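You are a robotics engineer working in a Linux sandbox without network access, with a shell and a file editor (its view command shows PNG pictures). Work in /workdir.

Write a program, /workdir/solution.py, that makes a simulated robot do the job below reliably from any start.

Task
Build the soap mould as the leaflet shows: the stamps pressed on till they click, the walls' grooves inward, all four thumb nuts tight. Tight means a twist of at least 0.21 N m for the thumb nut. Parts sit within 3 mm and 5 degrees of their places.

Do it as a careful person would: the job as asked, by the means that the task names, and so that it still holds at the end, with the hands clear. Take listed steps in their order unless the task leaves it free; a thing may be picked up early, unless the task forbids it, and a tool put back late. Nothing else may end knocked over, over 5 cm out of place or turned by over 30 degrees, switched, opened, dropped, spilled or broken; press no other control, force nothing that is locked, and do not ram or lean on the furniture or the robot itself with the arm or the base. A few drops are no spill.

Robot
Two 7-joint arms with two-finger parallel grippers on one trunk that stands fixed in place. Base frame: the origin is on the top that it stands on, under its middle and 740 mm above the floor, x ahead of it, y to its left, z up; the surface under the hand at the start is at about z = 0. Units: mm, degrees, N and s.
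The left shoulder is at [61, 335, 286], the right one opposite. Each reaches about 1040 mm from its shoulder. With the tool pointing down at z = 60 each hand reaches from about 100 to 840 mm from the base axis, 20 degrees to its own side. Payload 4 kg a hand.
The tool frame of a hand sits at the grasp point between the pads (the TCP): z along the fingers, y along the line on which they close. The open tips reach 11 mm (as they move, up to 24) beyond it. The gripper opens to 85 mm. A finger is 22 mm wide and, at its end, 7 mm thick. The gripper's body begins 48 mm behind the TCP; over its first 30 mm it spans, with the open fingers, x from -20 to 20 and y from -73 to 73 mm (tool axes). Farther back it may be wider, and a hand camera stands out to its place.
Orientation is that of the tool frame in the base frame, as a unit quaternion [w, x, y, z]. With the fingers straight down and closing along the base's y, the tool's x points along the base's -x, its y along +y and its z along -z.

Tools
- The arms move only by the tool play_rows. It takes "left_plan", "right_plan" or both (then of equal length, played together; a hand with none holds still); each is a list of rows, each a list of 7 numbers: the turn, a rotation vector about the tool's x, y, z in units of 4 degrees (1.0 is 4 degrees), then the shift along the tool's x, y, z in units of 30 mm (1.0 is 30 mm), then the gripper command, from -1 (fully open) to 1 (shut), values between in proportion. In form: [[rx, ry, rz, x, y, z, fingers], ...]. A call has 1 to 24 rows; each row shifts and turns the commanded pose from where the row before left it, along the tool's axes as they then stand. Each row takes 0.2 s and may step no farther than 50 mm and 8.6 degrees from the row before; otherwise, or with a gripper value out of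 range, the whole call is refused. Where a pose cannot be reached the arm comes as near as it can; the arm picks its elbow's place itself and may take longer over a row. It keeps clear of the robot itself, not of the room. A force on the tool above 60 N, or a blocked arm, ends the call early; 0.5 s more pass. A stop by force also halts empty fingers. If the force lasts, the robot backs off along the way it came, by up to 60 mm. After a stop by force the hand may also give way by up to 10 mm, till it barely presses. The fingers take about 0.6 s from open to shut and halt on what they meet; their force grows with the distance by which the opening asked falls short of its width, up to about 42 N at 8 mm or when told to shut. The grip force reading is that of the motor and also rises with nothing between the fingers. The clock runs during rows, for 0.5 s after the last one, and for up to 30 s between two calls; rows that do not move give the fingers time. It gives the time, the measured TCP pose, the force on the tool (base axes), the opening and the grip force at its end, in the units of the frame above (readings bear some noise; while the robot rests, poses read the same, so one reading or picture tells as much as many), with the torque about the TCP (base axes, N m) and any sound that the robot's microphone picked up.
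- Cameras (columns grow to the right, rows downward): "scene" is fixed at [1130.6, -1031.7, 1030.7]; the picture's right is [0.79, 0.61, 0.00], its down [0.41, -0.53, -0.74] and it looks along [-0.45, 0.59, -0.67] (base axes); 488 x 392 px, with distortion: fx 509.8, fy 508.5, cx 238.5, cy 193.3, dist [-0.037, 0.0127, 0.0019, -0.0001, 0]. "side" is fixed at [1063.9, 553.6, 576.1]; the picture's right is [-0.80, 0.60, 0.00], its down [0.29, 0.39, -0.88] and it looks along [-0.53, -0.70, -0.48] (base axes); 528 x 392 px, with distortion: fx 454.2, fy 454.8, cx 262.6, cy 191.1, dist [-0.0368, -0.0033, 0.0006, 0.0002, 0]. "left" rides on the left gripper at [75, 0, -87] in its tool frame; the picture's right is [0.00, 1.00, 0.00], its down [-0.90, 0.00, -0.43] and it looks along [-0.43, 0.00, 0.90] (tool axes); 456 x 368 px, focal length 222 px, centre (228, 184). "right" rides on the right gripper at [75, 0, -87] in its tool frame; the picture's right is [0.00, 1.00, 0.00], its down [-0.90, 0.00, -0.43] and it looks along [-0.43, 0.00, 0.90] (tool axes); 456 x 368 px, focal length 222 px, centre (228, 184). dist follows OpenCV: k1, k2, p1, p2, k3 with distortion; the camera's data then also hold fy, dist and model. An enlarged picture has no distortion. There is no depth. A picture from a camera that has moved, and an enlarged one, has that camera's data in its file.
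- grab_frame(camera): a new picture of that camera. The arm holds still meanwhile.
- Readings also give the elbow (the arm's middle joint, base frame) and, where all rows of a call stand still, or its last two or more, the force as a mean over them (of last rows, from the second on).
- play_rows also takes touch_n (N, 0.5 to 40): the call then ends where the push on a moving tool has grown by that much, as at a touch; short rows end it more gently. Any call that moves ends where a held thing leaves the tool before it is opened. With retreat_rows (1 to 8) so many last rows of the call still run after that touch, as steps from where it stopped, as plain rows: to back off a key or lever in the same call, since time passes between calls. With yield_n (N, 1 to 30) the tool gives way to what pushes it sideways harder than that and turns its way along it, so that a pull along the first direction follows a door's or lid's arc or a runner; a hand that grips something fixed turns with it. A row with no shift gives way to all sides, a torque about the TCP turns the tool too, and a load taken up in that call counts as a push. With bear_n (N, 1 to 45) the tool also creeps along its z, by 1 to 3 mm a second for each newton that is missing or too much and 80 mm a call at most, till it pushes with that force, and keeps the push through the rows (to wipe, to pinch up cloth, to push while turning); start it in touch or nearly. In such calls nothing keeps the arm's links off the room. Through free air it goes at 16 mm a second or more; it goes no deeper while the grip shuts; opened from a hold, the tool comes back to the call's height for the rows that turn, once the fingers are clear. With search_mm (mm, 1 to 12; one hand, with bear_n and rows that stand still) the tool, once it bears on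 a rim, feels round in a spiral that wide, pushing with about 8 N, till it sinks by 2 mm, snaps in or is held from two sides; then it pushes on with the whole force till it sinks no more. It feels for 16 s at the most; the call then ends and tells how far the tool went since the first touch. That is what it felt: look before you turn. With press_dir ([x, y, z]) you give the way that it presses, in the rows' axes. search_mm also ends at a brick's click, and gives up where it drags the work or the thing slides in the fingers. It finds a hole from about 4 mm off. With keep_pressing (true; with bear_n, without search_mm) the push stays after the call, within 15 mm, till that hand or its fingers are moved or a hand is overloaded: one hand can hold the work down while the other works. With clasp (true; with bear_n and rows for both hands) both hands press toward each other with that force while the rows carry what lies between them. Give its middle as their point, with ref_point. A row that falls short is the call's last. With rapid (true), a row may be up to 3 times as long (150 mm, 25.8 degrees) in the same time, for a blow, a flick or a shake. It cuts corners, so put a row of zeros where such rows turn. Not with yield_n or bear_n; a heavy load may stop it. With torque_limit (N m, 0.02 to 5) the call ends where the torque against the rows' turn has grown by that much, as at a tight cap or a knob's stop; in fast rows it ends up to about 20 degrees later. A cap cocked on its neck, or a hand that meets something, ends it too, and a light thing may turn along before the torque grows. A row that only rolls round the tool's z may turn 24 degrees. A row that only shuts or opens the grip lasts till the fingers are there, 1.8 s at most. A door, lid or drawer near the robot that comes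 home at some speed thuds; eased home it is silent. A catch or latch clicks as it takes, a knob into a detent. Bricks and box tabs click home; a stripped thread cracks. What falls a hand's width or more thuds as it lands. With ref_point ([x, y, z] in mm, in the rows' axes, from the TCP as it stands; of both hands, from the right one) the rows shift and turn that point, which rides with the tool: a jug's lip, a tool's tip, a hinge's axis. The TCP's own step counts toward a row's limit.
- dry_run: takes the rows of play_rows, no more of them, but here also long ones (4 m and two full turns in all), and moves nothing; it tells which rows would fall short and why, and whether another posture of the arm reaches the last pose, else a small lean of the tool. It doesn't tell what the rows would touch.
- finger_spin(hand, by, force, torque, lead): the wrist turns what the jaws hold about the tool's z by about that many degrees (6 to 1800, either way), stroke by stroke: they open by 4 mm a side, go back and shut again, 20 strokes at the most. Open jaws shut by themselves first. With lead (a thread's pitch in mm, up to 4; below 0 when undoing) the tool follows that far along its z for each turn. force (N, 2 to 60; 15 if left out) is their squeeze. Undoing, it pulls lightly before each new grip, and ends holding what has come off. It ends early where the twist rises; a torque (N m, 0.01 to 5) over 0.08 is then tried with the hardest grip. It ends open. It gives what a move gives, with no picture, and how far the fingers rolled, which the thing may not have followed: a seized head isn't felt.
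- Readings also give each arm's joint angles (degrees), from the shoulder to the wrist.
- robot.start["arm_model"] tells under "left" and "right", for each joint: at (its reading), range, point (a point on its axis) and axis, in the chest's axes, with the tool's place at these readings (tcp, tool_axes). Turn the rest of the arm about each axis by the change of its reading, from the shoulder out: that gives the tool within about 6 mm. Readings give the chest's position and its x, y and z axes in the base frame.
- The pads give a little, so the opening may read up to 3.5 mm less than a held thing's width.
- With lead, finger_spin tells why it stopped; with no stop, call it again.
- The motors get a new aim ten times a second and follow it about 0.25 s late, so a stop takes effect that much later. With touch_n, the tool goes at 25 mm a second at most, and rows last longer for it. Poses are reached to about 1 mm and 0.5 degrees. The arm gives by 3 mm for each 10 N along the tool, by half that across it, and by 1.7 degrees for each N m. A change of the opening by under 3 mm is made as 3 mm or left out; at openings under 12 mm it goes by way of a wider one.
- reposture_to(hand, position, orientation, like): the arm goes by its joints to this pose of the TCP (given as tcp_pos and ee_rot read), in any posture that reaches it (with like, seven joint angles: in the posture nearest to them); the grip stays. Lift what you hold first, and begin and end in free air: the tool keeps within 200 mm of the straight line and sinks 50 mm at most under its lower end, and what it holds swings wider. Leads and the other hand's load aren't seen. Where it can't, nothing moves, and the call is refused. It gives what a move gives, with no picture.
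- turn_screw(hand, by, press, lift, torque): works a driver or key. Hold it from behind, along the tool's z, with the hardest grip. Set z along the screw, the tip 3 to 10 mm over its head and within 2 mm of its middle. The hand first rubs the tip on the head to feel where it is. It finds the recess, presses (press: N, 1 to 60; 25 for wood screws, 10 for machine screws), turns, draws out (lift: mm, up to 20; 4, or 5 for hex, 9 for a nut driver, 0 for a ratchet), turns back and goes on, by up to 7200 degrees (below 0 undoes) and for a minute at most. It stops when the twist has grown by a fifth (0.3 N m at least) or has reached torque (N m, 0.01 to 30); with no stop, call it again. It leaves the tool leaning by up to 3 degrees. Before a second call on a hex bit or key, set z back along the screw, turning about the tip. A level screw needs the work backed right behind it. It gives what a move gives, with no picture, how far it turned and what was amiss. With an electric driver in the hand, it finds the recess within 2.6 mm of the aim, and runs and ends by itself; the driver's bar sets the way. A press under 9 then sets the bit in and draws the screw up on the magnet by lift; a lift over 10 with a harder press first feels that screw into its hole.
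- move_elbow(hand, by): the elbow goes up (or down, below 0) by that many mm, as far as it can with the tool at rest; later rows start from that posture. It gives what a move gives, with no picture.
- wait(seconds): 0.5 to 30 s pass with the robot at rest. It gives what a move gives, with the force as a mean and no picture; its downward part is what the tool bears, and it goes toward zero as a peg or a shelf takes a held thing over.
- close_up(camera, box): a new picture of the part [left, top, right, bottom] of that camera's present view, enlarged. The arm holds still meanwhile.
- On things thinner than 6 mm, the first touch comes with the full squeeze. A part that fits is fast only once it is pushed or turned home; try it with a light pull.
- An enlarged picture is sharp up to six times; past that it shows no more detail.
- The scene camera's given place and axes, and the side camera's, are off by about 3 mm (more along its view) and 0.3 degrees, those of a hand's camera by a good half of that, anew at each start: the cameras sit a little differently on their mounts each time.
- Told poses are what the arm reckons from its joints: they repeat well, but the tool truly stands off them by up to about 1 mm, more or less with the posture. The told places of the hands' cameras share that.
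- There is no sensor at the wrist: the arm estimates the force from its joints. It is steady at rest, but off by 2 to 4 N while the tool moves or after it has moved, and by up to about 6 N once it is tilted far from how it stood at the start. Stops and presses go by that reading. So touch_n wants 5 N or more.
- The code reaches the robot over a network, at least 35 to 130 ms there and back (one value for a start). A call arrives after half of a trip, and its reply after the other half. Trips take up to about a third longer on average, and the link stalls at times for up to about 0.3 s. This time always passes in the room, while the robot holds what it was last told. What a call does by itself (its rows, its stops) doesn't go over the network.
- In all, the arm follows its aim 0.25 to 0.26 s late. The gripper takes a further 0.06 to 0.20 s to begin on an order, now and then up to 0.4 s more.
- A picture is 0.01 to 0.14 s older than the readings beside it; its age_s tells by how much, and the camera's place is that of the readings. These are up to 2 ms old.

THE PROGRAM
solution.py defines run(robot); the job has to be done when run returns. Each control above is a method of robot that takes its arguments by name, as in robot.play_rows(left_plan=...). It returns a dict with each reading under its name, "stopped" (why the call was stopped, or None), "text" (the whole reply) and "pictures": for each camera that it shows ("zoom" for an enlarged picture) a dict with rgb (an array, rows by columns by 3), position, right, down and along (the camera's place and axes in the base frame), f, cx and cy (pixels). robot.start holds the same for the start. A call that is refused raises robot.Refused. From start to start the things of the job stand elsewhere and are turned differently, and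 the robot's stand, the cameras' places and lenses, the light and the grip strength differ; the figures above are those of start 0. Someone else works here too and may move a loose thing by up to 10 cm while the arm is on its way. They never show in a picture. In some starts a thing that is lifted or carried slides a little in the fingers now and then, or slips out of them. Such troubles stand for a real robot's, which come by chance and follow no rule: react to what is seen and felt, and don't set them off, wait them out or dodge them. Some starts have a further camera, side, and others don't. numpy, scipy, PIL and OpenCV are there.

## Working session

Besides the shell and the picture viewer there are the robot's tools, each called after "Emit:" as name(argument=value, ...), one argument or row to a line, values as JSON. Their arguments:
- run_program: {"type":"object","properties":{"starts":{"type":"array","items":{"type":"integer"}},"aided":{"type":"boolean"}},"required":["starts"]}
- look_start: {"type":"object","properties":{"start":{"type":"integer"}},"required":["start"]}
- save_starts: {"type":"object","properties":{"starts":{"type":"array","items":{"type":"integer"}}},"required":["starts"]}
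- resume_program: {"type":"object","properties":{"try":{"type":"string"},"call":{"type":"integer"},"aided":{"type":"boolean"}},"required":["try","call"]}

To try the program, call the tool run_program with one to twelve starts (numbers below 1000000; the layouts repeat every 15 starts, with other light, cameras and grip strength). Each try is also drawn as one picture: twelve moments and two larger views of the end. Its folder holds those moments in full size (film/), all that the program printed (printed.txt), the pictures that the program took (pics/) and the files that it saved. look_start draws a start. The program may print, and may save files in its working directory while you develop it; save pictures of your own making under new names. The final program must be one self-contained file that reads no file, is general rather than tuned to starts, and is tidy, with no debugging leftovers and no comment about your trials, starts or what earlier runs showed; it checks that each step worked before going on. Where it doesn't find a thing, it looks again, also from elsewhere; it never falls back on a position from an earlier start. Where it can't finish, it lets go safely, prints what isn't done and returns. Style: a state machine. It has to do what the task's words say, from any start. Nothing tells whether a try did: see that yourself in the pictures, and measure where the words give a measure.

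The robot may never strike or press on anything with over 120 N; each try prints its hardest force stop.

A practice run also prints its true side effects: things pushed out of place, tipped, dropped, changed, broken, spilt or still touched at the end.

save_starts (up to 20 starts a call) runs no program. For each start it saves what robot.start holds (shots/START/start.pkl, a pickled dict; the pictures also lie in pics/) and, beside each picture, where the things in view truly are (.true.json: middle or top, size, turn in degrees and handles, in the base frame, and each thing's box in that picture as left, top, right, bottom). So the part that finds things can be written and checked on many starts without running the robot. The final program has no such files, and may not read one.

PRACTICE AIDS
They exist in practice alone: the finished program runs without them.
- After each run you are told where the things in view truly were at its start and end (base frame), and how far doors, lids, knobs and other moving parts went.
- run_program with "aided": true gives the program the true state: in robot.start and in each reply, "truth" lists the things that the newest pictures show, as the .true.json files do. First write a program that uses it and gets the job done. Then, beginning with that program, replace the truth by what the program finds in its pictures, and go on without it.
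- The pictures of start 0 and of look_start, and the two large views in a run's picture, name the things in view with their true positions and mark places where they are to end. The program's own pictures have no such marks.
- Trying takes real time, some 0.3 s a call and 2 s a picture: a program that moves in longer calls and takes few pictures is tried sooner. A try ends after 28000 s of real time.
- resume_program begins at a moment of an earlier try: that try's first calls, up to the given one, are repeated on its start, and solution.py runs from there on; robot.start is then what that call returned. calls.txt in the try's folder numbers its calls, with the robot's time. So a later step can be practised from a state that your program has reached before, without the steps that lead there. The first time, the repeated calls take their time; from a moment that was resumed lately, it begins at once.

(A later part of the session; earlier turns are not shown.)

```bash
cd /workdir && cat src/00_head.py src/90_job.py
```

```text
"""Builds the soap mould of the leaflet with two arms and their hand cameras.

The parts are found by fitting their edges to pictures. Grasps and ways are planned among the things found.
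Job, at the end of the file, is the state machine.

Units are mm, degrees and N. A pose is a 4 x 4 matrix. The kit frame lies on the table under
the middle of the mould's base, x pointing away from the leaflet and y along the base.
Walls, dividers and bars are called slabs here, and stamps and nuts round parts.
"""
import contextlib
import dataclasses
import functools
import itertools
import math

import cv2
import numpy as np
from scipy.spatial.transform import Rotation

# ---------------------------------------------------------------- the job

FIRST_LOOKS = [(420, -90), (420, 90), (520, -250), (520, 250), (330, 0)]
STATIONS = [(x, y) for row, y in enumerate(range(-480, 481, 160)) for x in ((-20, 170), (170, -20))[row % 2]]
SURVEY_BOX, SURVEY_RAY = (76, 0, 380, 245), unit([(-0.17, 0, 1)])
SURVEY_VIEW = Z, 380, 0.1, SURVEY_RAY
FINGER_BOXES = ((88, 207, 184, 285), (272, 207, 368, 285))
ENTRY_SWAYS, ENTRY_DEPTH = (0.0, 0.9, 1.4, 1.9), 6.0
SEAT_PLAY, SEAT_TURN = (3.5, 3.5, 2.7), 5.0
NUT_TORQUE, NUT_PITCH = 0.3, 1.0
MOST_SETBACKS, MOST_PLANS, MOST_TURN_OVERS = 8, 12, 2


def directions_round(axis, count, slope=0.55):
    """Directions evenly spread round the upright, the first toward the axis."""
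    return [unit(Z + slope * turn(Z * (heading(axis) + 360 * index / count)) @ X) for index in range(count)]


def sits_in(kind, place, seat):
    """Whether a part at this place is down in the seat, within the play that it has there."""
    place = inverse(seat) @ place
    turned = swing(Z, place[:3, 2]) if kind.is_round else turn_of(place[:3, :3])
    return np.linalg.norm(place[:3, 3] / SEAT_PLAY) < 1 and np.linalg.norm(turned) < SEAT_TURN


class Job:
    """The state machine: each state is a method that gives the next state.

    find_mould -> survey -> choose -> inspect -> pick -> carry -> insert -> fasten -> done -> choose
    pick gives way to push where the fingers have no room.
    carry goes by way of hand_over where a part has to be turned; after a slip, hand_over and insert go back to it.
    fasten is press for a stamp, confirm for a slab, and tighten and confirm for a nut.
    With all parts home: choose -> review -> finish.
    A Setback leads from any state to recover and a new survey, and too many in a row lead to finish.
    """

    def __init__(self, robot):
        self.link = Link(robot)
        self.workers = left, right = [Worker(self.link, name) for name in ("left", "right")]
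        self.scene = left.scene = right.scene = Scene([left.arm, right.arm])
        left.other, right.other = right, left
        self.worker, self.part = right, None
        self.setbacks = self.surveys = self.reviews = 0
        self.random = np.random.default_rng(0)

    def run(self):
        """Steps through the states. A ValueError is a fit or a plan that had nothing to go on."""
        state = self.find_mould
        while state:
            try:
                state = state()
            except (Setback, ValueError) as setback:
                print(f"Setback: {setback}.")
                self.setbacks += 1
                state = self.recover if self.setbacks <= MOST_SETBACKS else self.finish

    def jitter(self, count):
        """Noise for the planners' costs, so that a step that failed is tried in another way."""
        return self.random.uniform(0, 6 * min(self.setbacks, 4), count)

    def use(self, worker):
        """Makes this the working hand, with the other one out of its way."""
        worker.other.park()
        self.worker = worker
        return worker

    def best_placed(self, point):
        """The worker that has a point most easily in reach."""
        tools = np.array([pose(point + Z * 100, tool_rotation(yaw)) for yaw in range(0, 360, 45)])
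        return max(self.workers, key=lambda worker: min(worker.arm.ease(tools).max(), 20) + 2 * (worker is self.worker))

    def find_mould(self):
        """Looks over the table for the mould's base, then calibrates both cameras on it."""
        for worker in self.workers:
            worker.open_to(FULL_OPENING)
            worker.move(glide(worker.tool, shifted(worker.tool, Z * max(400 - worker.tool[2, 3], 0))))
        worker, pictures = self.use(self.worker), []
        for x, y in FIRST_LOOKS:
            worker.travel(pose((x, y, 400), tool_rotation(worker.arm.side * -20)))
            pictures.append(worker.picture([0, 0, *worker.lens.size]))
            kit = find_base(pictures[-2:]) if len(pictures) > 1 else None
            if kit is not None:
                break
        else:
            raise Setback("the mould's base is not in sight")
        self.scene.mat = self.scene.kit = max((kit, kit @ spun(Z * 180)),
                                              key=lambda mat: edge_support(MAT, mat, pictures, slack=4)[0])
        kits = [self.calibrate(self.use(hand)) for hand in (worker, worker.other)]
        self.scene.mat = self.scene.kit = mean_pose(kits)
        return self.survey

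    def calibrate(self, worker):
        """Calibrates a hand's camera on three views of the base, and gives the kit frame as it sees it."""
        pictures = []
        for yaw in (0, -90, -180):
            rotation = tool_rotation(heading(self.scene.kit[:3, 0]) + worker.arm.side * (yaw - 30))
            aim = worker.lens.mount[:3, 3] + 330 * SURVEY_RAY[0]
            worker.travel(pose(apply(self.scene.kit, Z * BASE_TOP) - rotation @ aim, rotation))
            pictures.append(worker.picture(SURVEY_BOX))
        kit = calibrate(worker.lens, self.scene.kit, pictures, [worker.picture(box) for box in FINGER_BOXES])
        if edge_support(BASE, kit, pictures)[0] < 0.45:
            self.scene.kit = None
            raise Setback(f"the {worker.name} camera does not show the base clearly")
        measure_grey(worker.lens, kit, pictures)
        return kit

    def survey(self):
        """Finds the base and all loose parts anew."""
        scene, pictures = self.scene, self.table_pictures()
        self.find_kit_again(pictures)
        before, scene.parts = scene.parts, scene.seated()
        self.search_seats(pictures, before)
        wanted = {kind: len(kind.seats) - sum(part.kind is kind for part in scene.parts) for kind in KINDS}
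        for find in (find_slabs, find_rounds):
            for kind, place in find(wanted, pictures, scene.mat, scene.things(), scene.empty):
                scene.parts.append(self.identify(kind, place, before))
        return self.choose

    def table_pictures(self):
        """Takes pictures all over the table, each time from other places."""
        shift = self.random.uniform(-45, 45, 2) * (self.surveys > 0)
        self.surveys += 1
        spots, pictures = apply(self.scene.mat, [[[*(station + shift), MAT_TOP]] for station in STATIONS]), []
        costs = {worker: [worker.vantage(spot, *SURVEY_VIEW)[0] + 10 * (spot[0, 1] * worker.arm.side < 0)
                          for spot in spots] for worker in self.workers}
        for worker in (self.worker, self.worker.other):
            self.use(worker).open_to(FULL_OPENING)
            for spot in spots[np.less(costs[worker], costs[worker.other])][::int(worker.arm.side)]:
                with contextlib.suppress(NoWay):
                    worker.go_to_vantage(spot, *SURVEY_VIEW)
                    pictures.append(worker.picture(SURVEY_BOX))
        return pictures

    def search_seats(self, pictures, before):
        """Looks for slabs in the free seats of the present step: one that left the fingers may have fallen in.

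        One that was known to be there before has been found to sit badly, and counts as loose.
        """
        scene, kind = self.scene, self.open_steps()[0][0]
        for seat in scene.free_seats(kind) if kind in SLABS else ():
            views = views_of(apply(scene.kit, seat[:3, 3]), pictures)
            support, place = fit_in_seat(kind, scene.kit @ seat, views, scene.things())
            if support > 0.55:
                known = any(part.kind is kind and distance_between(part.place, place) < 6 for part in before)
                scene.parts.append(Part(kind, place, None if known else seat))

    def identify(self, kind, place, before):
        """The part for a find. What sits on a rod is a nut, and a close look tells kinds apart better than a survey."""
        for seat in self.scene.free_seats(NUTS) if kind.colour == NUTS.colour else ():
            if np.linalg.norm(apply(inverse(self.scene.kit @ seat), place[:3, 3]) * (1, 1, 0.3)) < 4:
                return Part(NUTS, pose(place[:3, 3]), seat)
        for part in before:
            if part.inspected and part.kind.colour == kind.colour and distance_between(part.place, place) < 3:
                return Part(part.kind, place, inspected=True)
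        return Part(kind, place)

    def measure_kit(self, pictures, held=()):
        """Follows the base, which creeps a little as parts go on. Tells whether the pictures show it there."""
        riders = [(part.kind.shape, part.seat) for part in self.scene.seated()]
        support, kit = fit_base(self.scene.kit, riders, pictures, held)
        if support > 0.43:
            self.scene.move_kit(kit)
        return support > 0.43

    def find_kit_again(self, pictures):
        """Measures the base anew, and searches for it if it has been moved."""
        if not self.measure_kit(pictures):
            kit = find_base(views_of(self.scene.kit[:3, 3], pictures))
            if kit is None:
                raise Setback("the mould's base is not in sight")
            self.scene.move_kit(max(kit @ HALF_TURNS[::2], key=lambda way: way[:3, 0] @ self.scene.kit[:3, 0]))

    def open_steps(self):
        """The steps of the leaflet that are not done."""
        return [step for step in STEPS if sum(part.home and part.kind in step for part in self.scene.parts)
                < sum(len(kind.seats) for kind in step)]

    def candidates(self, step):
        """The parts to go on with in a step. Those of a lacking part's colour count, as a survey can mix them up."""
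        lacking = [kind for kind in step if self.scene.free_seats(kind)]
        loose = self.scene.loose()
        parts = ([part for part in self.scene.seated() if part.kind in step and not part.home]
                 or [part for part in loose if part.kind in lacking]
                 or [part for part in loose if part.kind in look_alikes(lacking[0]) and not part.inspected])
        if not parts:
            raise Setback(f"no {lacking[0].name} is in sight")
        return parts

    def choose(self):
        """Takes the next part of the leaflet's first open step. One that lies on the mould is in the way, so first."""
        def rank(part):
            return (-np.clip(part.place[2, 3], BASE_TOP + 9, BAR_TOP),
                    self.best_placed(part.place[:3, 3]) is not self.worker, self.random.random() * self.setbacks)

        if not self.open_steps():
            return self.review
        self.part = min(self.candidates(self.open_steps()[0]), key=rank)
        return self.inspect if self.part.seat is None else self.fasten

    def inspect(self):
        """Looks closely at the part from several sides to learn just how it lies."""
        part, place, others = self.part, self.part.place, self.scene.things(self.part)
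        worker = self.use(self.best_placed(place[:3, 3]))
        worker.open_to(FULL_OPENING)
        if part.kind.is_round:
            outline = place[:3, 3] + box_corners((-20, -20, -20), (20, 20, 20))
            pictures = [worker.look_at(outline, way, 200) for way in directions_round(place[:3, 2], 3)]
            score, part.kind, place = fit_round(look_alikes(part.kind), place[:3, 3], pictures, others, [place])
        else:
            pictures = []
            for way in directions_round(np.cross(Z, place[:3, 0]), 2):
                pictures.append(worker.look_at(corners(part.kind.shape, place), way, 240))
                if part.kind.cue:
                    pictures.append(worker.picture_of(apply(place, box_corners((-35, -11, -23), (35, 11, 23)))))
            score, place = fit_slab(part.kind, place, pictures, others, len(HALF_TURNS))
            if score < 0.76:
                _, _, place = better_slab_fit(part.kind, place, pictures, others)
                score, _ = edge_support(part.kind.shape, place, pictures, others)
        if score < (0.5 if part.kind.is_round else 0.59):
            self.scene.empty.append(part.place[:3, 3])
            raise Setback(f"the {part.kind.name} is not where it was")
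        part.place, part.inspected = right_way_up(part.kind, place, pictures, others), True
        return self.pick if part.kind in self.open_steps()[0] else self.choose

    def pick(self):
        """Grips the part, after a last look at it between the open fingers, and lifts it."""
        part = self.part
        plan = plan_pick(part, [self.worker, self.worker.other], self.jitter)
        if plan is None:
            return self.push
        worker, part.place, grasp, opening = plan
        self.use(worker).open_to(opening)
        worker.travel(backed(part.place @ grasp.tool, APPROACH))
        part.place = self.aim_at(part.place, self.scene.things(part))
        self.take(part.place, grasp)
        worker.withdraw(Z)
        worker.draw_inward()
        return self.carry

    def push(self):
        """Slides a part that leaves no room for the fingers elsewhere, if a new survey has not shown a way to it."""
        self.scene.felt = []
        plans = [plan_push(worker, self.part, self.jitter) for worker in self.workers]
        _, worker, start, end = min(plans, key=lambda plan: plan[0])
        if start is not None and self.setbacks > 1:
            self.use(worker).open_to(0)
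            worker.travel(backed(start, APPROACH))
            if worker.reach_in(start):
                worker.feel_to(end, 9)
                worker.feel_to(shifted(worker.tool, 4 * unit(start[:3, 3] - end[:3, 3])))
            worker.withdraw(Z)
        raise Setback(f"the {self.part.kind.name} left no room for the fingers")

    def aim_at(self, place, others, doubt=0.7):
        """The part's pose as the working hand sees it now, where that agrees with the pose known."""
        kind = self.part.kind
        support, seen = fit_before_grip(kind, place, self.worker.picture_of(corners(kind.shape, place)), others, doubt)
        if support < 0.45:
            raise Setback(f"the {kind.name} is not where it was")
        return seen

    def take(self, place, grasp):
        """Reaches in and grips the part that is at this place."""
        worker, part, goal = self.worker, self.part, place @ grasp.tool
        if not worker.reach_in(goal):
            self.scene.felt.append((Shape(list(finger_boxes(worker.opening))[:2]), backed(worker.tool, -36)))
            raise Setback(f"the fingers met something on their way to the {part.kind.name}")
        worker.settle(goal, tolerance=0.7)
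        worker.close_on(part, grasp.taken_at(inverse(place) @ worker.tool))

    def look_at_hold(self, doubt=(1, 0, 0, 0, 0, 0)):
        """Measures how the part sits in the fingers, and tells whether it has stayed as it was.

        The hand's own camera sees a slab edge on: that shows a slip, but how it went only if it went straight down.
        A slab that has sunk to the finger tips is not carried any farther.
        """
        worker, kind = self.worker, self.part.kind
        worker.check_grip()
        picture = worker.picture_of(corners(kind.shape, worker.held_place))
        expected = picture.tool @ inverse(worker.hold.grasp.tool)
        if not kind.is_round:
            expected = fit_between_pads(kind, expected, picture, doubt)
        support, place = fit_held(kind, expected, picture)
        if kind.is_round and support < 0.4:
            raise Setback(f"the {kind.name} is not clearly seen in the fingers")
        stayed = support > 0.4 and edge_shift(kind.shape, expected, place, picture) < 2.6
        _, _, sinking, _, pitch, _ = step_between(inverse(place) @ picture.tool, inverse(expected) @ picture.tool)
        sunk = not kind.is_round and support > 0.6 and sinking > 10 and abs(pitch) < 4
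        if stayed or sunk or kind.is_round:
            place = place if sunk or kind.is_round else expected
            worker.hold.grasp = Grasp(inverse(place) @ picture.tool, worker.hold.grasp.width)
        if sunk:
            raise Setback(f"the {kind.name} is sliding out of the fingers")
        return stayed

    def look_from_side(self):
        """Shows a slab that has slipped to the other hand's camera, to learn how it sits now."""
        worker = self.worker
        worker.feel_to(shifted(worker.tool, Z * 40), 25)
        worker.travel(pose(self.scene.kit[:3, 3] + (60, 60 * worker.arm.side, 200), tool_rotation(180)))
        outline = apply(worker.tool, list(itertools.product((-150, 150), (0,), (-25, 85))))
        picture = worker.other.look_at(outline, 0.7 * Z - worker.arm.side * Y, 260)
        worker.other.park()
        worker.check_grip()
        support, place = fit_from_side(self.part.kind, worker.held_place, worker.tool, worker.opening, picture)
        if support < 0.45:
            raise Setback(f"the {self.part.kind.name} is not clearly seen in the fingers")
        worker.hold.grasp = worker.hold.grasp.taken_at(inverse(place) @ worker.tool)
        self.look_at_hold((1, 0.7, 0.7, 0.15, 0.15, 0.15))

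    def carry(self):
        """Decides whether this hand can put the part in, or the other one has to take it."""
        hold = self.worker.hold
        if (not self.look_at_hold() or hold.tries > 1) and not self.part.kind.is_round:
            self.look_from_side()
        hold.plans += 1
        if hold.plans > MOST_PLANS:
            raise Setback(f"the {self.part.kind.name} keeps slipping")
        _, seat, _, _ = plan_seating(self.worker, self.part, hold.grasp)
        return self.hand_over if seat is None else self.insert

    def hand_over(self):
        """Holds the part out for the other hand, which takes it from its upper side."""
        giver, receiver, part = self.worker, self.worker.other, self.part
        _, grasp, twin = best_second_grasp(part.kind, giver.hold.grasp,
                                           functools.cache(lambda grasp: plan_seating(receiver, part, grasp)[0]))
        meeting = grasp and plan_meeting(giver, Grasp(twin @ grasp.tool, grasp.width), self.jitter)
        if meeting is None:
            raise Setback(f"the {part.kind.name} cannot be handed over")
        giver.carry_to(meeting @ giver.hold.grasp.tool)
        if not self.look_at_hold():
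            return self.carry
        place, others = giver.held_place @ twin, [(gripper_shape(round(giver.opening)), giver.tool)]
        self.worker = receiver
        receiver.open_to(grasp.width + 12)
        receiver.travel(backed(place @ grasp.tool, 110))
        place = self.aim_at(place, others, 1.5)
        if part.kind.cue and giver.hold.plans <= MOST_TURN_OVERS:
            seen = right_way_up(part.kind, place, [receiver.picture_of(apply(place, part.kind.cue.points))], others)
            if seen is not place:
                giver.hold.grasp = Grasp(inverse(seen) @ place @ giver.hold.grasp.tool, giver.hold.grasp.width)
                self.use(giver)
                return self.carry
        if not receiver.reach_in(backed(place @ grasp.tool, APPROACH)):
            raise Setback("the hands touched")
        giver.check_grip()
        self.take(self.aim_at(place, others, 1.5), grasp)
        giver.hold = None
        giver.let_go(giver.opening + RELEASE_ROOMS[0][0], -giver.tool[:3, 2])
        giver.feel_to(backed(giver.tool, 40), 15)
        giver.park()
        return self.carry

    def look_at_mould(self):
        """Measures the base, and the play of the walls and dividers on it, as the working hand sees them now."""
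        worker, scene = self.worker, self.scene
        pictures = [worker.picture_of(corners(BASE, scene.kit))]
        held = [(self.part.kind.shape, worker.held_place)]
        if not self.measure_kit(pictures, held):
            raise Setback("the mould's base is not where it was")
        for part in scene.seated():
            if part.kind in SLABS[:3]:
                part.place = fit_edges(part.kind.shape, scene.kit @ part.seat, pictures,
                                       held + scene.things(part, self.part), 1.5, (0.6, 0.6, 0.05, 0.05, 0.02, 0.3))

    def insert(self):
        """Brings the part over its seat and lowers it, checking that it goes in."""
        worker, part, scene, kind = self.worker, self.part, self.scene, self.part.kind
        _, seat, tool, opening = plan_seating(worker, part, worker.hold.grasp)
        target = inverse(scene.kit) @ tool @ inverse(worker.hold.grasp.tool)
        worker.carry_to(plan_lookout(worker, tool))
        if not self.look_at_hold():
            return self.carry
        self.look_at_mould()
        place, entry = scene.kit @ target, kind.entry - kind.halt
        mouth = shifted(scene.fitted(kind, target), Z * entry)
        worker.travel(shifted(mouth, Z * 18) @ worker.hold.grasp.tool)
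        if not self.look_at_hold():
            return self.carry
        self.link.heard, sway = "", ENTRY_SWAYS[worker.hold.tries]
        worker.hold.tries += 1
        seated = self.enter(mouth, min(entry, ENTRY_DEPTH), sway) and self.lower(place)
        if not seated and "snap" not in self.link.heard:
            worker.feel_to(shifted(worker.tool, Z * (entry + 15 - self.heights_over(place).min())), 25)
            if worker.hold.tries == len(ENTRY_SWAYS):
                raise Setback(f"the {kind.name} does not go in")
            return self.carry
        worker.let_go(opening, unit(Z - worker.tool[:3, 2]) if kind.is_round else Z)
        part.seat, part.place = seat, scene.kit @ shifted(seat, Z * kind.halt)
        return self.fasten

    def heights_over(self, place):
        """How far each corner of the held part is above its own in that place."""
        shape = self.part.kind.shape
        return (corners(shape, self.worker.held_place) - corners(shape, place))[:, 2]

    def enter(self, mouth, depth, sway):
        """Lowers the held part by depth into the mouth, circling by sway, and tells whether all of it went in."""
        worker, span = self.worker, self.part.kind.shape.high[0]
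        above = shifted(mouth, Z * 2.5) @ worker.hold.grasp.tool
        if not worker.feel_to(above, 14):
            return False
        worker.settle(above, span)
        way = []
        for share in np.linspace(0, 1, 25 if sway else 5)[1:]:
            angle, radius = 8 * math.pi * share, sway * min(1, 8 * (1 - share))
            step = [radius * math.cos(angle), radius * math.sin(angle), 1 - share * (depth + 1),
                    0, 0, 0.4 * radius * math.sin(0.6 * angle)]
            way.append(nudged(mouth, np.array(step)) @ worker.hold.grasp.tool)
        worker.move(way, touch_n=14 if sway else 8)
        trusted = self.look_at_hold() or self.part.kind.is_round or sway == ENTRY_SWAYS[-1]
        return trusted and self.heights_over(mouth).max() < -0.5 * depth

    def lower(self, place):
        """Lowers the held part till it rests, and tells whether that is in the place."""
        worker, height = self.worker, math.inf
        for force in (7, 9, 12):
            worker.feel_to(shifted(place, -Z * 2) @ worker.hold.grasp.tool, force)
            before, height = height, self.heights_over(place).mean()
            if height < 1.2 or before - height < 2:
                break
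            worker.move([shifted(worker.tool, Z * 2)])
        if not self.part.kind.is_round:
            return height < 6
        self.look_at_hold()
        return self.heights_over(place).max() < 2

    def fasten(self):
        """Decides what a part that is on its seat needs yet."""
        return self.press if self.part.kind in STAMPS else self.tighten if self.part.kind is NUTS else self.confirm

    def over_part(self, grasp):
        """Brings the better placed hand above the seated part, for a grasp from straight above."""
        part = self.part
        for worker in (self.worker, self.worker.other):
            _, _, tool, _ = plan_release(worker, part, grasp, [part.place])
            if tool is not None:
                self.use(worker).travel(backed(tool, APPROACH))
                return worker, tool
        raise Setback(f"the {part.kind.name} in the mould is out of reach")

    def press(self):
        """Presses the stamp down with the shut finger tips till it clicks. If no click is heard, a look decides."""
        if "snap" not in self.link.heard:
            worker, tool = self.over_part(Grasp(pose(Z * (6 + tip_reach(0)), DOWN), 0))
            worker.open_to(0)
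            worker.feel_to(shifted(tool, -Z * 4), 6)
            for force in (30, 45):
                if "snap" not in self.link.heard:
                    worker.play([], rest=20, bear_n=force)
            worker.withdraw(Z, APPROACH)
        return self.done if "snap" in self.link.heard else self.confirm

    def tighten(self):
        """Runs the nut down its rod till the twist is well over what counts as tight."""
        part = self.part
        grasp = Grasp(*rim_grasp(NUT, 0, 6.5))
        self.worker.open_to(grasp.width + 14)
        worker, tool = self.over_part(grasp)
        worker.open_to(grasp.width + 14)
        seat, part.seat = part.seat, None
        part.place, part.seat = self.aim_at(tool @ inverse(grasp.tool), self.scene.things(part)), seat
        goal = pose(apply(part.place, grasp.tool[:3, 3]), tool[:3, :3])
        if not worker.reach_in(goal):
            raise Setback("the fingers met something on their way to the thumb nut")
        worker.settle(goal)
        for _ in range(5):
            reply = self.link.call("finger_spin", hand=worker.name, by=1800, force=30,
                                   torque=NUT_TORQUE, lead=NUT_PITCH)
            tight = "rose to the torque" in reply["text"]
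            if tight or "nothing" in reply["text"]:
                break
        part.place = shifted(part.place, Z * (worker.tool[2, 3] - goal[2, 3]))
        worker.let_go(grasp.width + 14, Z)
        if not tight:
            raise Setback("the thumb nut did not come tight")
        return self.confirm

    def confirm(self):
        """Looks whether the part sits in its seat: from two sides, and from two more if that leaves a doubt."""
        part, scene, worker = self.part, self.scene, self.worker
        worker.open_to(FULL_OPENING)
        outline, pictures, overviews = corners(part.kind.shape, part.place), [], []
        for axis in (part.place[:3, 1], part.place[:3, 0] + part.place[:3, 1]):
            for way in directions_round(axis, 2, 0.35):
                pictures.append(worker.look_at(outline, way, 240))
                overviews.append(worker.picture_of(corners(BASE, scene.kit)))
            self.measure_kit(overviews)
            support, part.place = fit_in_seat(part.kind, scene.kit @ part.seat, pictures, scene.things(part))
            if support > 0.5 and sits_in(part.kind, part.place, scene.kit @ part.seat):
                return self.done
        part.seat = None
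        raise Setback(f"the {part.kind.name} does not sit right")

    def done(self):
        """Books the part as home."""
        part = self.part
        if part.kind in STAMPS:
            part.place = self.scene.kit @ part.seat
        part.home, self.setbacks, self.scene.felt = True, 0, []
        return self.choose

    def review(self):
        """Has each nut tried once more, since tightening one can slacken another."""
        if self.reviews:
            return self.finish
        self.reviews += 1
        for part in self.scene.seated(NUTS):
            part.home = False
        return self.choose

    def free_hands(self):
        """Lays down what a hand holds, and brings both hands into free air."""
        for worker in sorted(self.workers, key=lambda worker: worker.hold is not None):
            with contextlib.suppress(Setback):
                worker.check_grip()
            if not worker.hold:
                worker.let_go(min(worker.opening + 10, FULL_OPENING), -worker.tool[:3, 2])
                worker.park()
                continue
            worker.withdraw(Z)
            tool, opening = plan_setting_down(worker)
            worker.travel(shifted(tool, Z * APPROACH))
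            worker.reach_in(shifted(tool, -Z * 2))
            worker.let_go(opening, -worker.tool[:3, 2])

    def recover(self):
        self.free_hands()
        return self.find_mould if self.scene.kit is None else self.survey

    def finish(self):
        """Leaves the hands clear, and tells what is not done."""
        try:
            self.free_hands()
            for worker in self.workers:
                worker.park()
        except (Setback, ValueError) as setback:
            print(f"The hands could not be cleared: {setback}.")
        for kind in KINDS:
            lacking = len(kind.seats) - sum(part.home for part in self.scene.seated(kind))
            if lacking:
                print(f"Not done: {lacking} of {len(kind.seats)}, {kind.name}.")
        if not self.open_steps():
            print("The mould is built.")


def run(robot):
    Job(robot).run()
```

```bash
cd /workdir && cat src/70_worker.py src/80_planning.py
```

```text
# ---------------------------------------------------------------- moving among the things

FOREARM_RADIUS = 50.0
FINGER_ROW = 228.0
LOOSE_THINGS_TOP = MAT_TOP + 45
EDGE_MARGIN = 70.0
VIEW_TURNS = np.array([pose(rotation=tool_rotation(yaw, turn(Z * way) @ X * lean))
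                       for yaw in range(0, 360, 15)
                       for lean, way in [(0, 0), *itertools.product((12, 24, 36), range(0, 360, 45))]])
VIEW_RAYS = unit(list(itertools.product((0.05, -0.17, -0.45), (0, -0.45, 0.45), (1,))))
SETTLING_STEPS = np.outer((1.5, -1.2, 0.8, -0.5, 0.2, 0), (1, 1, 0.3, 0.2, 0.2, 0.4))


@dataclasses.dataclass
class Hold:
    """A part in a hand, with counts of how often its way was planned and its seat tried."""

    part: Part
    grasp: Grasp
    plans: int = 0
    tries: int = 0


class Worker(Hand):
    """A hand that knows the scene and the other hand, and keeps clear of both."""

    def __init__(self, link, name):
        super().__init__(link, name)
        self.scene = self.other = self.hold = None
        self.rest_pose = pose((330, self.arm.side * 620, 350), tool_rotation(self.arm.side * 130))

    def obstacles(self):
        """What this hand has to keep clear of, the other hand and its load included."""
        held = [worker.hold.part for worker in (self, self.other) if worker.hold]
        things = [*self.scene.obstacles(*held), (gripper_shape(round(self.other.opening)), self.other.tool)]
        if self.other.hold:
            things.append((self.other.hold.part.kind.shape, self.other.held_place))
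        return things

    @property
    def held_place(self):
        return self.tool @ inverse(self.hold.grasp.tool)

    def arm_gap(self, tools, obstacles):
        """How near the forearm comes to the obstacles in any of the poses."""
        _, elbows, wrists, _ = self.arm.solve(np.asarray(tools), SWIVELS[0])
        return gap(np.linspace(wrists, elbows, 6), obstacles, 2 * FOREARM_RADIUS) - FOREARM_RADIUS

    def room(self, tools, wary=False):
        """How near the arm, the hand and what it holds come to anything in any of the poses.

        If wary, it allows for loose things having been moved and for the held one hanging lower.
        """
        obstacles, points = self.obstacles(), apply_each(tools, gripper_shape(round(self.opening)).skin(12.0))
        if self.hold:
            shape = self.hold.part.kind.shape
            held = apply_each(tools @ inverse(self.hold.grasp.tool), shape.skin(10.0))
            points = np.concatenate([points, held, held - wary * Z * (5 + 0.3 * shape.high[0])], 1)
        height = points[..., 2].min() - wary * LOOSE_THINGS_TOP
        return min(gap(points, obstacles), self.arm_gap(tools, obstacles), height)

    def check_grip(self):
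        if self.hold and self.opening < max(self.hold.grasp.width - 5, 1.5):
            name, self.hold = self.hold.part.kind.name, None
            raise Setback(f"the {name} left the fingers")

    def move(self, poses, **options):
        """Plays the poses and tells whether that went through without a stop."""
        reply = self.play(poses, **options)
        self.check_grip()
        return not reply["stopped"]

    def route(self, goal, least=14):
        """The lowest clear way to the goal that is easy for the arm: up, across or round the shoulder, and down."""
        start, routes = self.tool, []
        tight = min(self.room([start]), self.room([goal]), 4.0) - 1
        easy = min(self.arm.slack([start, goal]), 8) - 3
        for height in [0, *np.arange(min(start[2, 3], goal[2, 3]) + 30, 520, 30)]:
            up, over = (shifted(end, Z * max(height - end[2, 3], 0)) for end in (start, goal))
            change = self.yaw_change(up, over)
            for across in (glide, self.arm.sweep):
                if (self.room([up, *across(up, over, change, 22)], wary=True) > least
                        and self.room(glide(start, up, 0, 22) + glide(over, goal, 0, 22)) > tight):
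                    routes.append([*glide(start, up, 0), up, *across(up, over, change), over, *glide(over, goal, 0)])
                    if self.arm.slack(routes[-1]) > easy:
                        return routes[-1]
        if routes:
            return max(routes, key=self.arm.slack)
        if least > 4:
            return self.route(goal, least - 5)
        raise NoWay(f"the {self.name} hand has no clear way")

    def travel(self, goal):
        """Goes to the goal by a clear way, and checks that it got there."""
        for attempt in range(3):
            if attempt == 2:
                self.reposture(goal)
            if not self.move(self.route(goal), rest=1):
                raise Setback(f"the {self.name} hand was stopped on its way")
            if max(self.miss(goal)) < 3:
                return
        raise Setback(f"the {self.name} hand fell short")

    def carry_to(self, goal):
        """Travels with the held part. A nut goes round the mould: no fingers could get it out between the dividers."""
        for point in self.scene.way_round_mould(self.tool[:3, 3], goal[:3, 3]) if self.hold.part.kind is NUTS else ():
            for rotation in (goal[:3, :3], self.tool[:3, :3], tool_rotation(180)):
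                stop = pose(point, rotation)
                if self.arm.ease(stop) > 10 and self.room([stop], wary=True) > 14:
                    self.travel(stop)
                    break
        self.travel(goal)

    def reposture(self, goal):
        """Brings the arm, high above the table, into the posture that suits the goal, or else into that of rest."""
        start, end = (shifted(end, Z * max(self.rest_pose[2, 3] - end[2, 3], 0)) for end in (self.tool, goal))
        self.move(glide(self.tool, start))
        for end in (end, self.rest_pose, start):
            joints, _, _, slack = self.arm.solve(end, SWIVELS[0])
            x, y, z, w = Rotation.from_matrix(end[:3, :3]).as_quat()
            if slack > 0:
                with contextlib.suppress(Setback):
                    self.link.call("reposture_to", hand=self.name, position=end[:3, 3].tolist(),
                                   orientation=[w, x, y, z], like=joints.tolist())
                    return

    def feel_to(self, goal, force=8.0):
        """Goes slowly and straight to the goal, and tells whether it got there without a touch."""
        return self.move(glide(self.tool, goal, step=20), touch_n=force)

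    def reach_in(self, goal):
        """Like feel_to, but a touch has to be felt twice at the same place to count."""
        while True:
            before = self.miss(goal)[0]
            if self.feel_to(goal) or self.miss(goal)[0] < 1.5:
                return True
            if before - self.miss(goal)[0] < 5:
                return False
            self.play(glide(self.tool, backed(self.tool, 3)))

    def settle(self, goal, span=15.0, tolerance=0.45):
        """Works the last error out of the sticking joints, for things that reach span mm from the TCP."""
        for _ in range(3):
            error = step_between(self.tool, goal)
            if np.linalg.norm(error[:3] * (1, 1, 0.4)) + span * np.radians(np.linalg.norm(error[3:])) < tolerance:
                break
            self.move([nudged(goal, step) for step in SETTLING_STEPS])

    def close_on(self, part, grasp):
        """Shuts the fingers, and checks by their opening that they hold the part.

        Their tips reach out as they shut, so on a wide part they first go only a little past its width.
        """
        for opening in (grasp.width - 9, 0) if grasp.width > 25 else (0,):
            self.open_to(opening)
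            if not grasp.width - 3.5 < self.opening < grasp.width + 2:
                raise Setback(f"the fingers missed the {part.kind.name}")
        self.hold = Hold(part, grasp)

    def let_go(self, opening, way):
        """Opens, and draws the hand back along a way till it is in free air."""
        if self.hold:
            self.hold.part.place, self.hold = self.held_place, None
        self.open_to(opening)
        self.withdraw(way)

    def withdraw(self, way, least=30):
        """Goes slowly along a way till the hand and what it holds are in free air."""
        lengths = np.arange(least, 200, 15)
        length = next((length for length in lengths if self.room([shifted(self.tool, way * length)]) > 14), lengths[-1])
        goal = shifted(self.tool, way * length)
        if not (self.feel_to(goal, 15) or self.feel_to(goal, 25)):
            raise Setback(f"the {self.name} hand is caught")

    def draw_inward(self):
        """Moves the held part, while it is still low, away from the table's edge just beyond the mat."""
        length = apply(inverse(self.scene.mat), self.held_place[:3, 3])[0] - (MAT_HIGH[0] - EDGE_MARGIN)
        for rise in (5, 25, 45) if length > 20 else ():
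            goal = shifted(self.tool, Z * rise - self.scene.mat[:3, 0] * length)
            if self.room(glide(self.tool, goal, step=10)) > 8 and self.arm.ease(goal) > 4:
                self.feel_to(goal, 12)
                return

    def park(self):
        if self.miss(self.rest_pose)[0] > 10:
            self.travel(self.rest_pose)

    def vantage(self, points, direction, distance, weight=1.0, rays=VIEW_RAYS):
        """A pose from which the camera sees the points from about that direction, and its cost."""
        middle = points.mean(0)
        aims = self.lens.mount[:3, 3] + distance * rays
        tools = np.array([pose(middle) @ VIEW_TURNS @ pose(-aim) for aim in aims]).reshape(-1, 4, 4)
        eyes = unit(apply_each(tools, self.lens.mount[None, :3, 3])[:, 0] - middle)
        pixels = self.lens.pixels((points - tools[:, None, :3, 3]) @ tools[:, :3, :3])
        unseen = ((pixels < 8) | (pixels > (self.lens.size[0] - 8, FINGER_ROW))).any(-1).mean(1)
        rolls = self.arm.solve(tools, SWIVELS[0])[0][:, 6]
        costs = (weight * np.degrees(np.arccos(np.clip(eyes @ unit(direction), -1, 1))) + 40 * unseen
                 + 0.3 * lean_of(tools) + self.arm.strain(tools) + 0.04 * np.abs(rolls - self.read("joint angles")[6]))
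        costs[tools[:, 0, 3] < self.arm.shoulder[0] + 20] = math.inf
        cost, best = cheapest(costs, lambda index: 0 if self.room([tools[index]], wary=True) > 18 else math.inf)
        return cost, None if best is None else tools[best]

    def go_to_vantage(self, *view):
        _, tool = self.vantage(*view)
        if tool is None:
            raise NoWay(f"the {self.name} hand finds no place to look from")
        self.travel(tool)

    def look_at(self, points, direction, distance):
        self.go_to_vantage(points, direction, distance)
        return self.picture_of(points)

# ---------------------------------------------------------------- planning

APPROACH = 45.0
FINGER_ROOMS = ((16, 0), (11, 4), (7, 10), (3.5, 25))
RELEASE_ROOMS = ((14, 0), (8, 3))
HAND_OVER_COST = 70.0
PUSH_STANDOFF, PUSH_LENGTHS = 16.0, (90, 45, 20)
MEETING_TURNS = Rotation.random(1500, random_state=0).as_matrix()
MEETING_PLACES = list(itertools.product((0, 110), (-130, 0, 130), (200, 290)))
NUT_MEETING_PLACES = list(itertools.product((0, 110), (-190, 190), (200, 290)))


def widest_opening(tools, width, rooms, obstacles, least=LEAST_ROOM):
    """The best opening with which the fingers can pass through the poses, with its cost."""
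    closed = crowding(gripper_gap(tools[:1], width, obstacles), least)
    best = (math.inf, None)
    for room, cost in rooms:
        if closed + cost < best[0]:
            cost += max(closed, crowding(gripper_gap(tools, width + room, obstacles), least))
            best = min(best, (cost, width + room), key=lambda option: option[0])
    return best


def plan_release(worker, part, grasp, places, costs=0.0):
    """Of the places, the best to lower a held part to: its cost, its index, the tool's pose and the opening.

    With the part already in the hand, the finger tips may come down on what lies beside it.
    """
    twins, least = part.kind.twins, -2.0 if worker.hold else LEAST_ROOM
    tools = np.array([place @ twin @ grasp.tool for place in places for twin in twins])
    costs = np.repeat(costs + np.zeros(len(places)), len(twins)) + worker.arm.strain(tools) + 0.2 * lean_of(tools)
    costs += 0.5 * worker.arm.strain(pose(Z * 80) @ tools) + 0.01 * np.abs(worker.arm.solve(tools, SWIVELS[0])[0][:, 6])
    obstacles, openings = worker.scene.obstacles(part), {}

    def surcharge(index):
        way = [tools[index], backed(tools[index], 15), backed(tools[index], 35), shifted(tools[index], Z * 25)]
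        cost, openings[index] = widest_opening(way, grasp.width, RELEASE_ROOMS, obstacles, least)
        return cost + crowding(worker.arm_gap(way, obstacles), 5)

    cost, best = cheapest(costs, surcharge)
    return (cost, None, None, None) if best is None else (cost, best // len(twins), tools[best], openings[best])


def plan_seating(worker, part, grasp):
    """The best free seat for a part in this grasp: its cost, the seat, the tool's pose there and the opening.

    A seat over which a loose part lies comes last.
    """
    scene, kind = worker.scene, part.kind
    if not grasp.can_seat:
        return math.inf, None, None, None
    seats = scene.free_seats(kind)
    places = [scene.kit @ shifted(seat, Z * kind.halt) for seat in seats]
    loose = [(other.kind.shape, other.place) for other in scene.loose() if other is not part]
    rooms = [[shape_gap(kind.shape, shifted(place, Z * rise), loose) for rise in (0, kind.entry)] for place in places]
    cost, index, tool, opening = plan_release(worker, part, grasp, places, 100 * (np.min(rooms, 1) < 1))
    return cost, None if index is None else seats[index], tool, opening


def plan_lookout(worker, tool):
    """Where a hand stops to look at the mould on its way to this pose: over it, but with a nut rather beside it."""
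    inward = (worker.scene.kit[:3, 3] - tool[:3, 3]) * (1, 1, 0)
    shares = (-0.25, 0, 0.2, 0.4) if worker.hold.part.kind is NUTS else (0.4,)
    stops = [backed(shifted(tool, share * inward + Z * 60), 110) for share in shares]
    return next((stop for stop in stops if worker.arm.slack([stop]) > 8), stops[-1])


def plan_setting_down(worker):
    """The tool's pose and opening for laying a held part back, or on a free place on the mat."""
    part, scene = worker.hold.part, worker.scene
    shape, obstacles = part.kind.shape, worker.scene.obstacles(part)
    places = [part.place] if part.seat is None else []
    for x, y, flip in itertools.product(range(-80, 200, 30), range(-360, 361, 30), (0, 90, 180, 270)):
        for yaw in (0,) if part.kind.is_round else (0, 90, 180, 270):
            place = spun(Z * yaw) @ spun(X * flip)
            extent = corners(shape, place)
            place = scene.mat @ shifted(place, (x, y, MAT_TOP - extent[:, 2].min()))
            steady = np.ptp(extent[:, :2], axis=0).min() > max(0.25 * np.ptp(extent[:, 2]), 16 * part.kind.is_round)
            if steady and scene.beyond_mat(corners(shape, place)) < 0 and shape_gap(shape, place, obstacles[2:]) > 18:
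                places.append(place)
    costs = np.array([20 * (place is not part.place) + 0.3 * angle_between(place[:3, 2], Z) for place in places])
    for lift in (0, 4, 10, 20):
        _, _, tool, opening = plan_release(worker, part, worker.hold.grasp, pose(Z * lift) @ places, costs)
        if tool is not None:
            return tool, opening
    raise Setback(f"there is no place to lay the {part.kind.name} down")


def passing_room(giver, receiver):
    """How near two grippers come to each other while one takes a part from the other."""
    relative = inverse(giver.tool) @ receiver.tool
    holding, opened = ([(gripper_shape(round(giver.width + room)), np.eye(4))] for room in (0, RELEASE_ROOMS[0][0]))
    room = gripper_gap([relative], receiver.width, holding)
    if room > 0:
        room = min(room, gripper_gap([backed(relative, back) for back in (0, 20, 45)], receiver.width + 12, holding),
                   gripper_gap([pose(Z * back) @ relative for back in (0, 20, 45)], receiver.width, opened))
    return room


def best_second_grasp(kind, giver, seating_cost):
    """The best way to take a part from the giver's grasp: its cost, the grasp, and the twin that it counts from."""
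    options = [(grasp, twin) for grasp in grasps_of(kind) for twin in kind.twins
               if grasp.can_seat and (not kind.is_round or angle_between(grasp.tool[:3, 2], -Z) < 20)]

    def surcharge(index):
        grasp, twin = options[index]
        cost = 2 * crowding(passing_room(giver, Grasp(twin @ grasp.tool, grasp.width)), 2)
        return cost if cost == math.inf else cost + seating_cost(grasp)

    cost, best = cheapest([grasp.cost for grasp, _ in options], surcharge)
    return (cost, None, None) if best is None else (cost, *options[best])


def plan_pick(part, workers, jitter):
    """The worker, the part's pose as the grasp counts it, the grasp and the opening; None if there is no way."""
    kind, openings = part.kind, {}
    twins = kind.twins if kind.is_round else HALF_TURNS[:1]
    options = list(itertools.product(workers, twins, grasps_of(kind)))
    tools = np.array([part.place @ twin @ grasp.tool for _, twin, grasp in options])
    costs = np.concatenate([worker.arm.strain(share) + worker.arm.strain(share @ pose(-Z * APPROACH))
                            for worker, share in zip(workers, np.split(tools, len(workers)))])
    costs += np.where(lean_of(tools) < 55, 0.4 * lean_of(tools), math.inf) + jitter(len(options))
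    costs += [grasp.cost + HAND_OVER_COST * (not grasp.can_seat) + 10 * (worker is not workers[0])
              for worker, _, grasp in options]
    obstacles = workers[0].scene.obstacles(part)

    @functools.cache
    def seating_cost(worker, grasp):
        return plan_seating(worker, part, grasp)[0]

    @functools.cache
    def onward_cost(worker, grasp):
        if seating_cost(worker, grasp) < math.inf:
            return seating_cost(worker, grasp)
        cost = best_second_grasp(kind, grasp, functools.partial(seating_cost, worker.other))[0]
        return min(cost, 200) + HAND_OVER_COST * grasp.can_seat

    def surcharge(index):
        worker, _, grasp = options[index]
        way = [backed(tools[index], back) for back in (0, 12, 28, APPROACH)]
        cost, openings[index] = widest_opening(way, grasp.width, FINGER_ROOMS, obstacles)
        if cost < math.inf:
            cost += crowding(worker.arm_gap(way, obstacles), 5)
        return cost if cost == math.inf else cost + onward_cost(worker, grasp)

    _, best = cheapest(costs, surcharge)
    if best is None:
        return None
    worker, twin, grasp = options[best]
    return worker, part.place @ twin, grasp, openings[best]


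def plan_push(worker, part, jitter):
    """The best way for shut fingers to slide a part over free ground: its cost, the worker, its start and end."""
    shape, middle, scene = part.kind.shape, part.place[:3, 3], worker.scene
    obstacles, skin, options = scene.obstacles(part), apply(part.place, shape.skin(4.0)) - middle, []
    for yaw, aside, rise in itertools.product(range(0, 360, 15 if part.kind.is_round else 90), (0, -4, 4), (-5, 0)):
        axes = turn(Z * (heading(part.place[:3, 0]) + yaw))
        behind = middle + axes @ ((skin @ axes[:, 0]).min() - PUSH_STANDOFF, aside, rise + tip_reach(0))
        options += [(pose(behind, axes @ tool_rotation(roll)), axes[:, 0], length, abs(aside) + rise - 0.3 * length)
                    for roll in range(0, 360, 90) for length in PUSH_LENGTHS]
    starts, ways, lengths, costs = map(np.array, zip(*options))
    costs += worker.arm.strain(starts) + jitter(len(options))
    sunk, outside = min(shape_gap(shape, part.place, obstacles), 0), max(scene.beyond_mat(middle), 0)

    def surcharge(index):
        start, way, length = starts[index], ways[index], lengths[index]
        tools = [shifted(start, way * step) for step in np.linspace(0, length + 8, 12)]
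        free = (gripper_gap([backed(start, 20), backed(start, APPROACH), *tools], 0, obstacles) > LEAST_ROOM
                and worker.arm_gap(tools, obstacles) > 5 and scene.beyond_mat(middle + way * length) <= outside
                and all(shape_gap(shape, shifted(part.place, way * step), obstacles) > sunk - 1.5
                        for step in np.linspace(0, length, 12)))
        return 0 if free else math.inf

    cost, best = cheapest(costs, surcharge)
    if best is None:
        return cost, worker, None, None
    return cost, worker, starts[best], shifted(starts[best], ways[best] * (lengths[best] + 8))


def plan_meeting(giver, grasp, jitter):
    """Where to hold a part so that the other hand can take it in the grasp; None if there is no such pose."""
    receiver, part = giver.other, giver.hold.part
    spots = apply(giver.scene.kit, NUT_MEETING_PLACES if part.kind is NUTS else MEETING_PLACES)
    places = np.tile(np.eye(4), (len(spots), len(MEETING_TURNS), 1, 1))
    places[..., :3, :3], places[..., :3, 3] = MEETING_TURNS, spots[:, None]
    places = places.reshape(-1, 4, 4)
    costs = 0.05 * places[:, 2, 3] + jitter(len(places))
    costs += 0.01 * np.linalg.norm(places[:, :3, 3] - giver.tool[:3, 3], axis=1)
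    for worker, tool in ((giver, giver.hold.grasp.tool), (receiver, grasp.tool)):
        tools = places @ tool
        costs += (worker.arm.strain(tools) + worker.arm.strain(tools @ pose(-Z * 110))
                  + 0.004 * lean_of(tools) ** 2 + 15 * (1 + worker.arm.side * tools[:, 1, 2]))
    obstacles = giver.scene.obstacles(part)

    def surcharge(index):
        room, arms = shape_gap(part.kind.shape, places[index], obstacles), []
        for worker, held in ((giver, giver.hold.grasp), (receiver, grasp)):
            way = [backed(places[index] @ held.tool, back) for back in (0, 55, 110)]
            room = min(room, gripper_gap(way, held.width + 14, obstacles), worker.arm_gap(way, obstacles))
            arms.append(np.linspace(*worker.arm.solve(way[0], SWIVELS[0])[1:3], 5))
        return 0 if room > 20 and np.linalg.norm(arms[0][:, None] - arms[1], axis=-1).min() > 200 else math.inf

    _, best = cheapest(costs, surcharge)
    return None if best is None else places[best]
```

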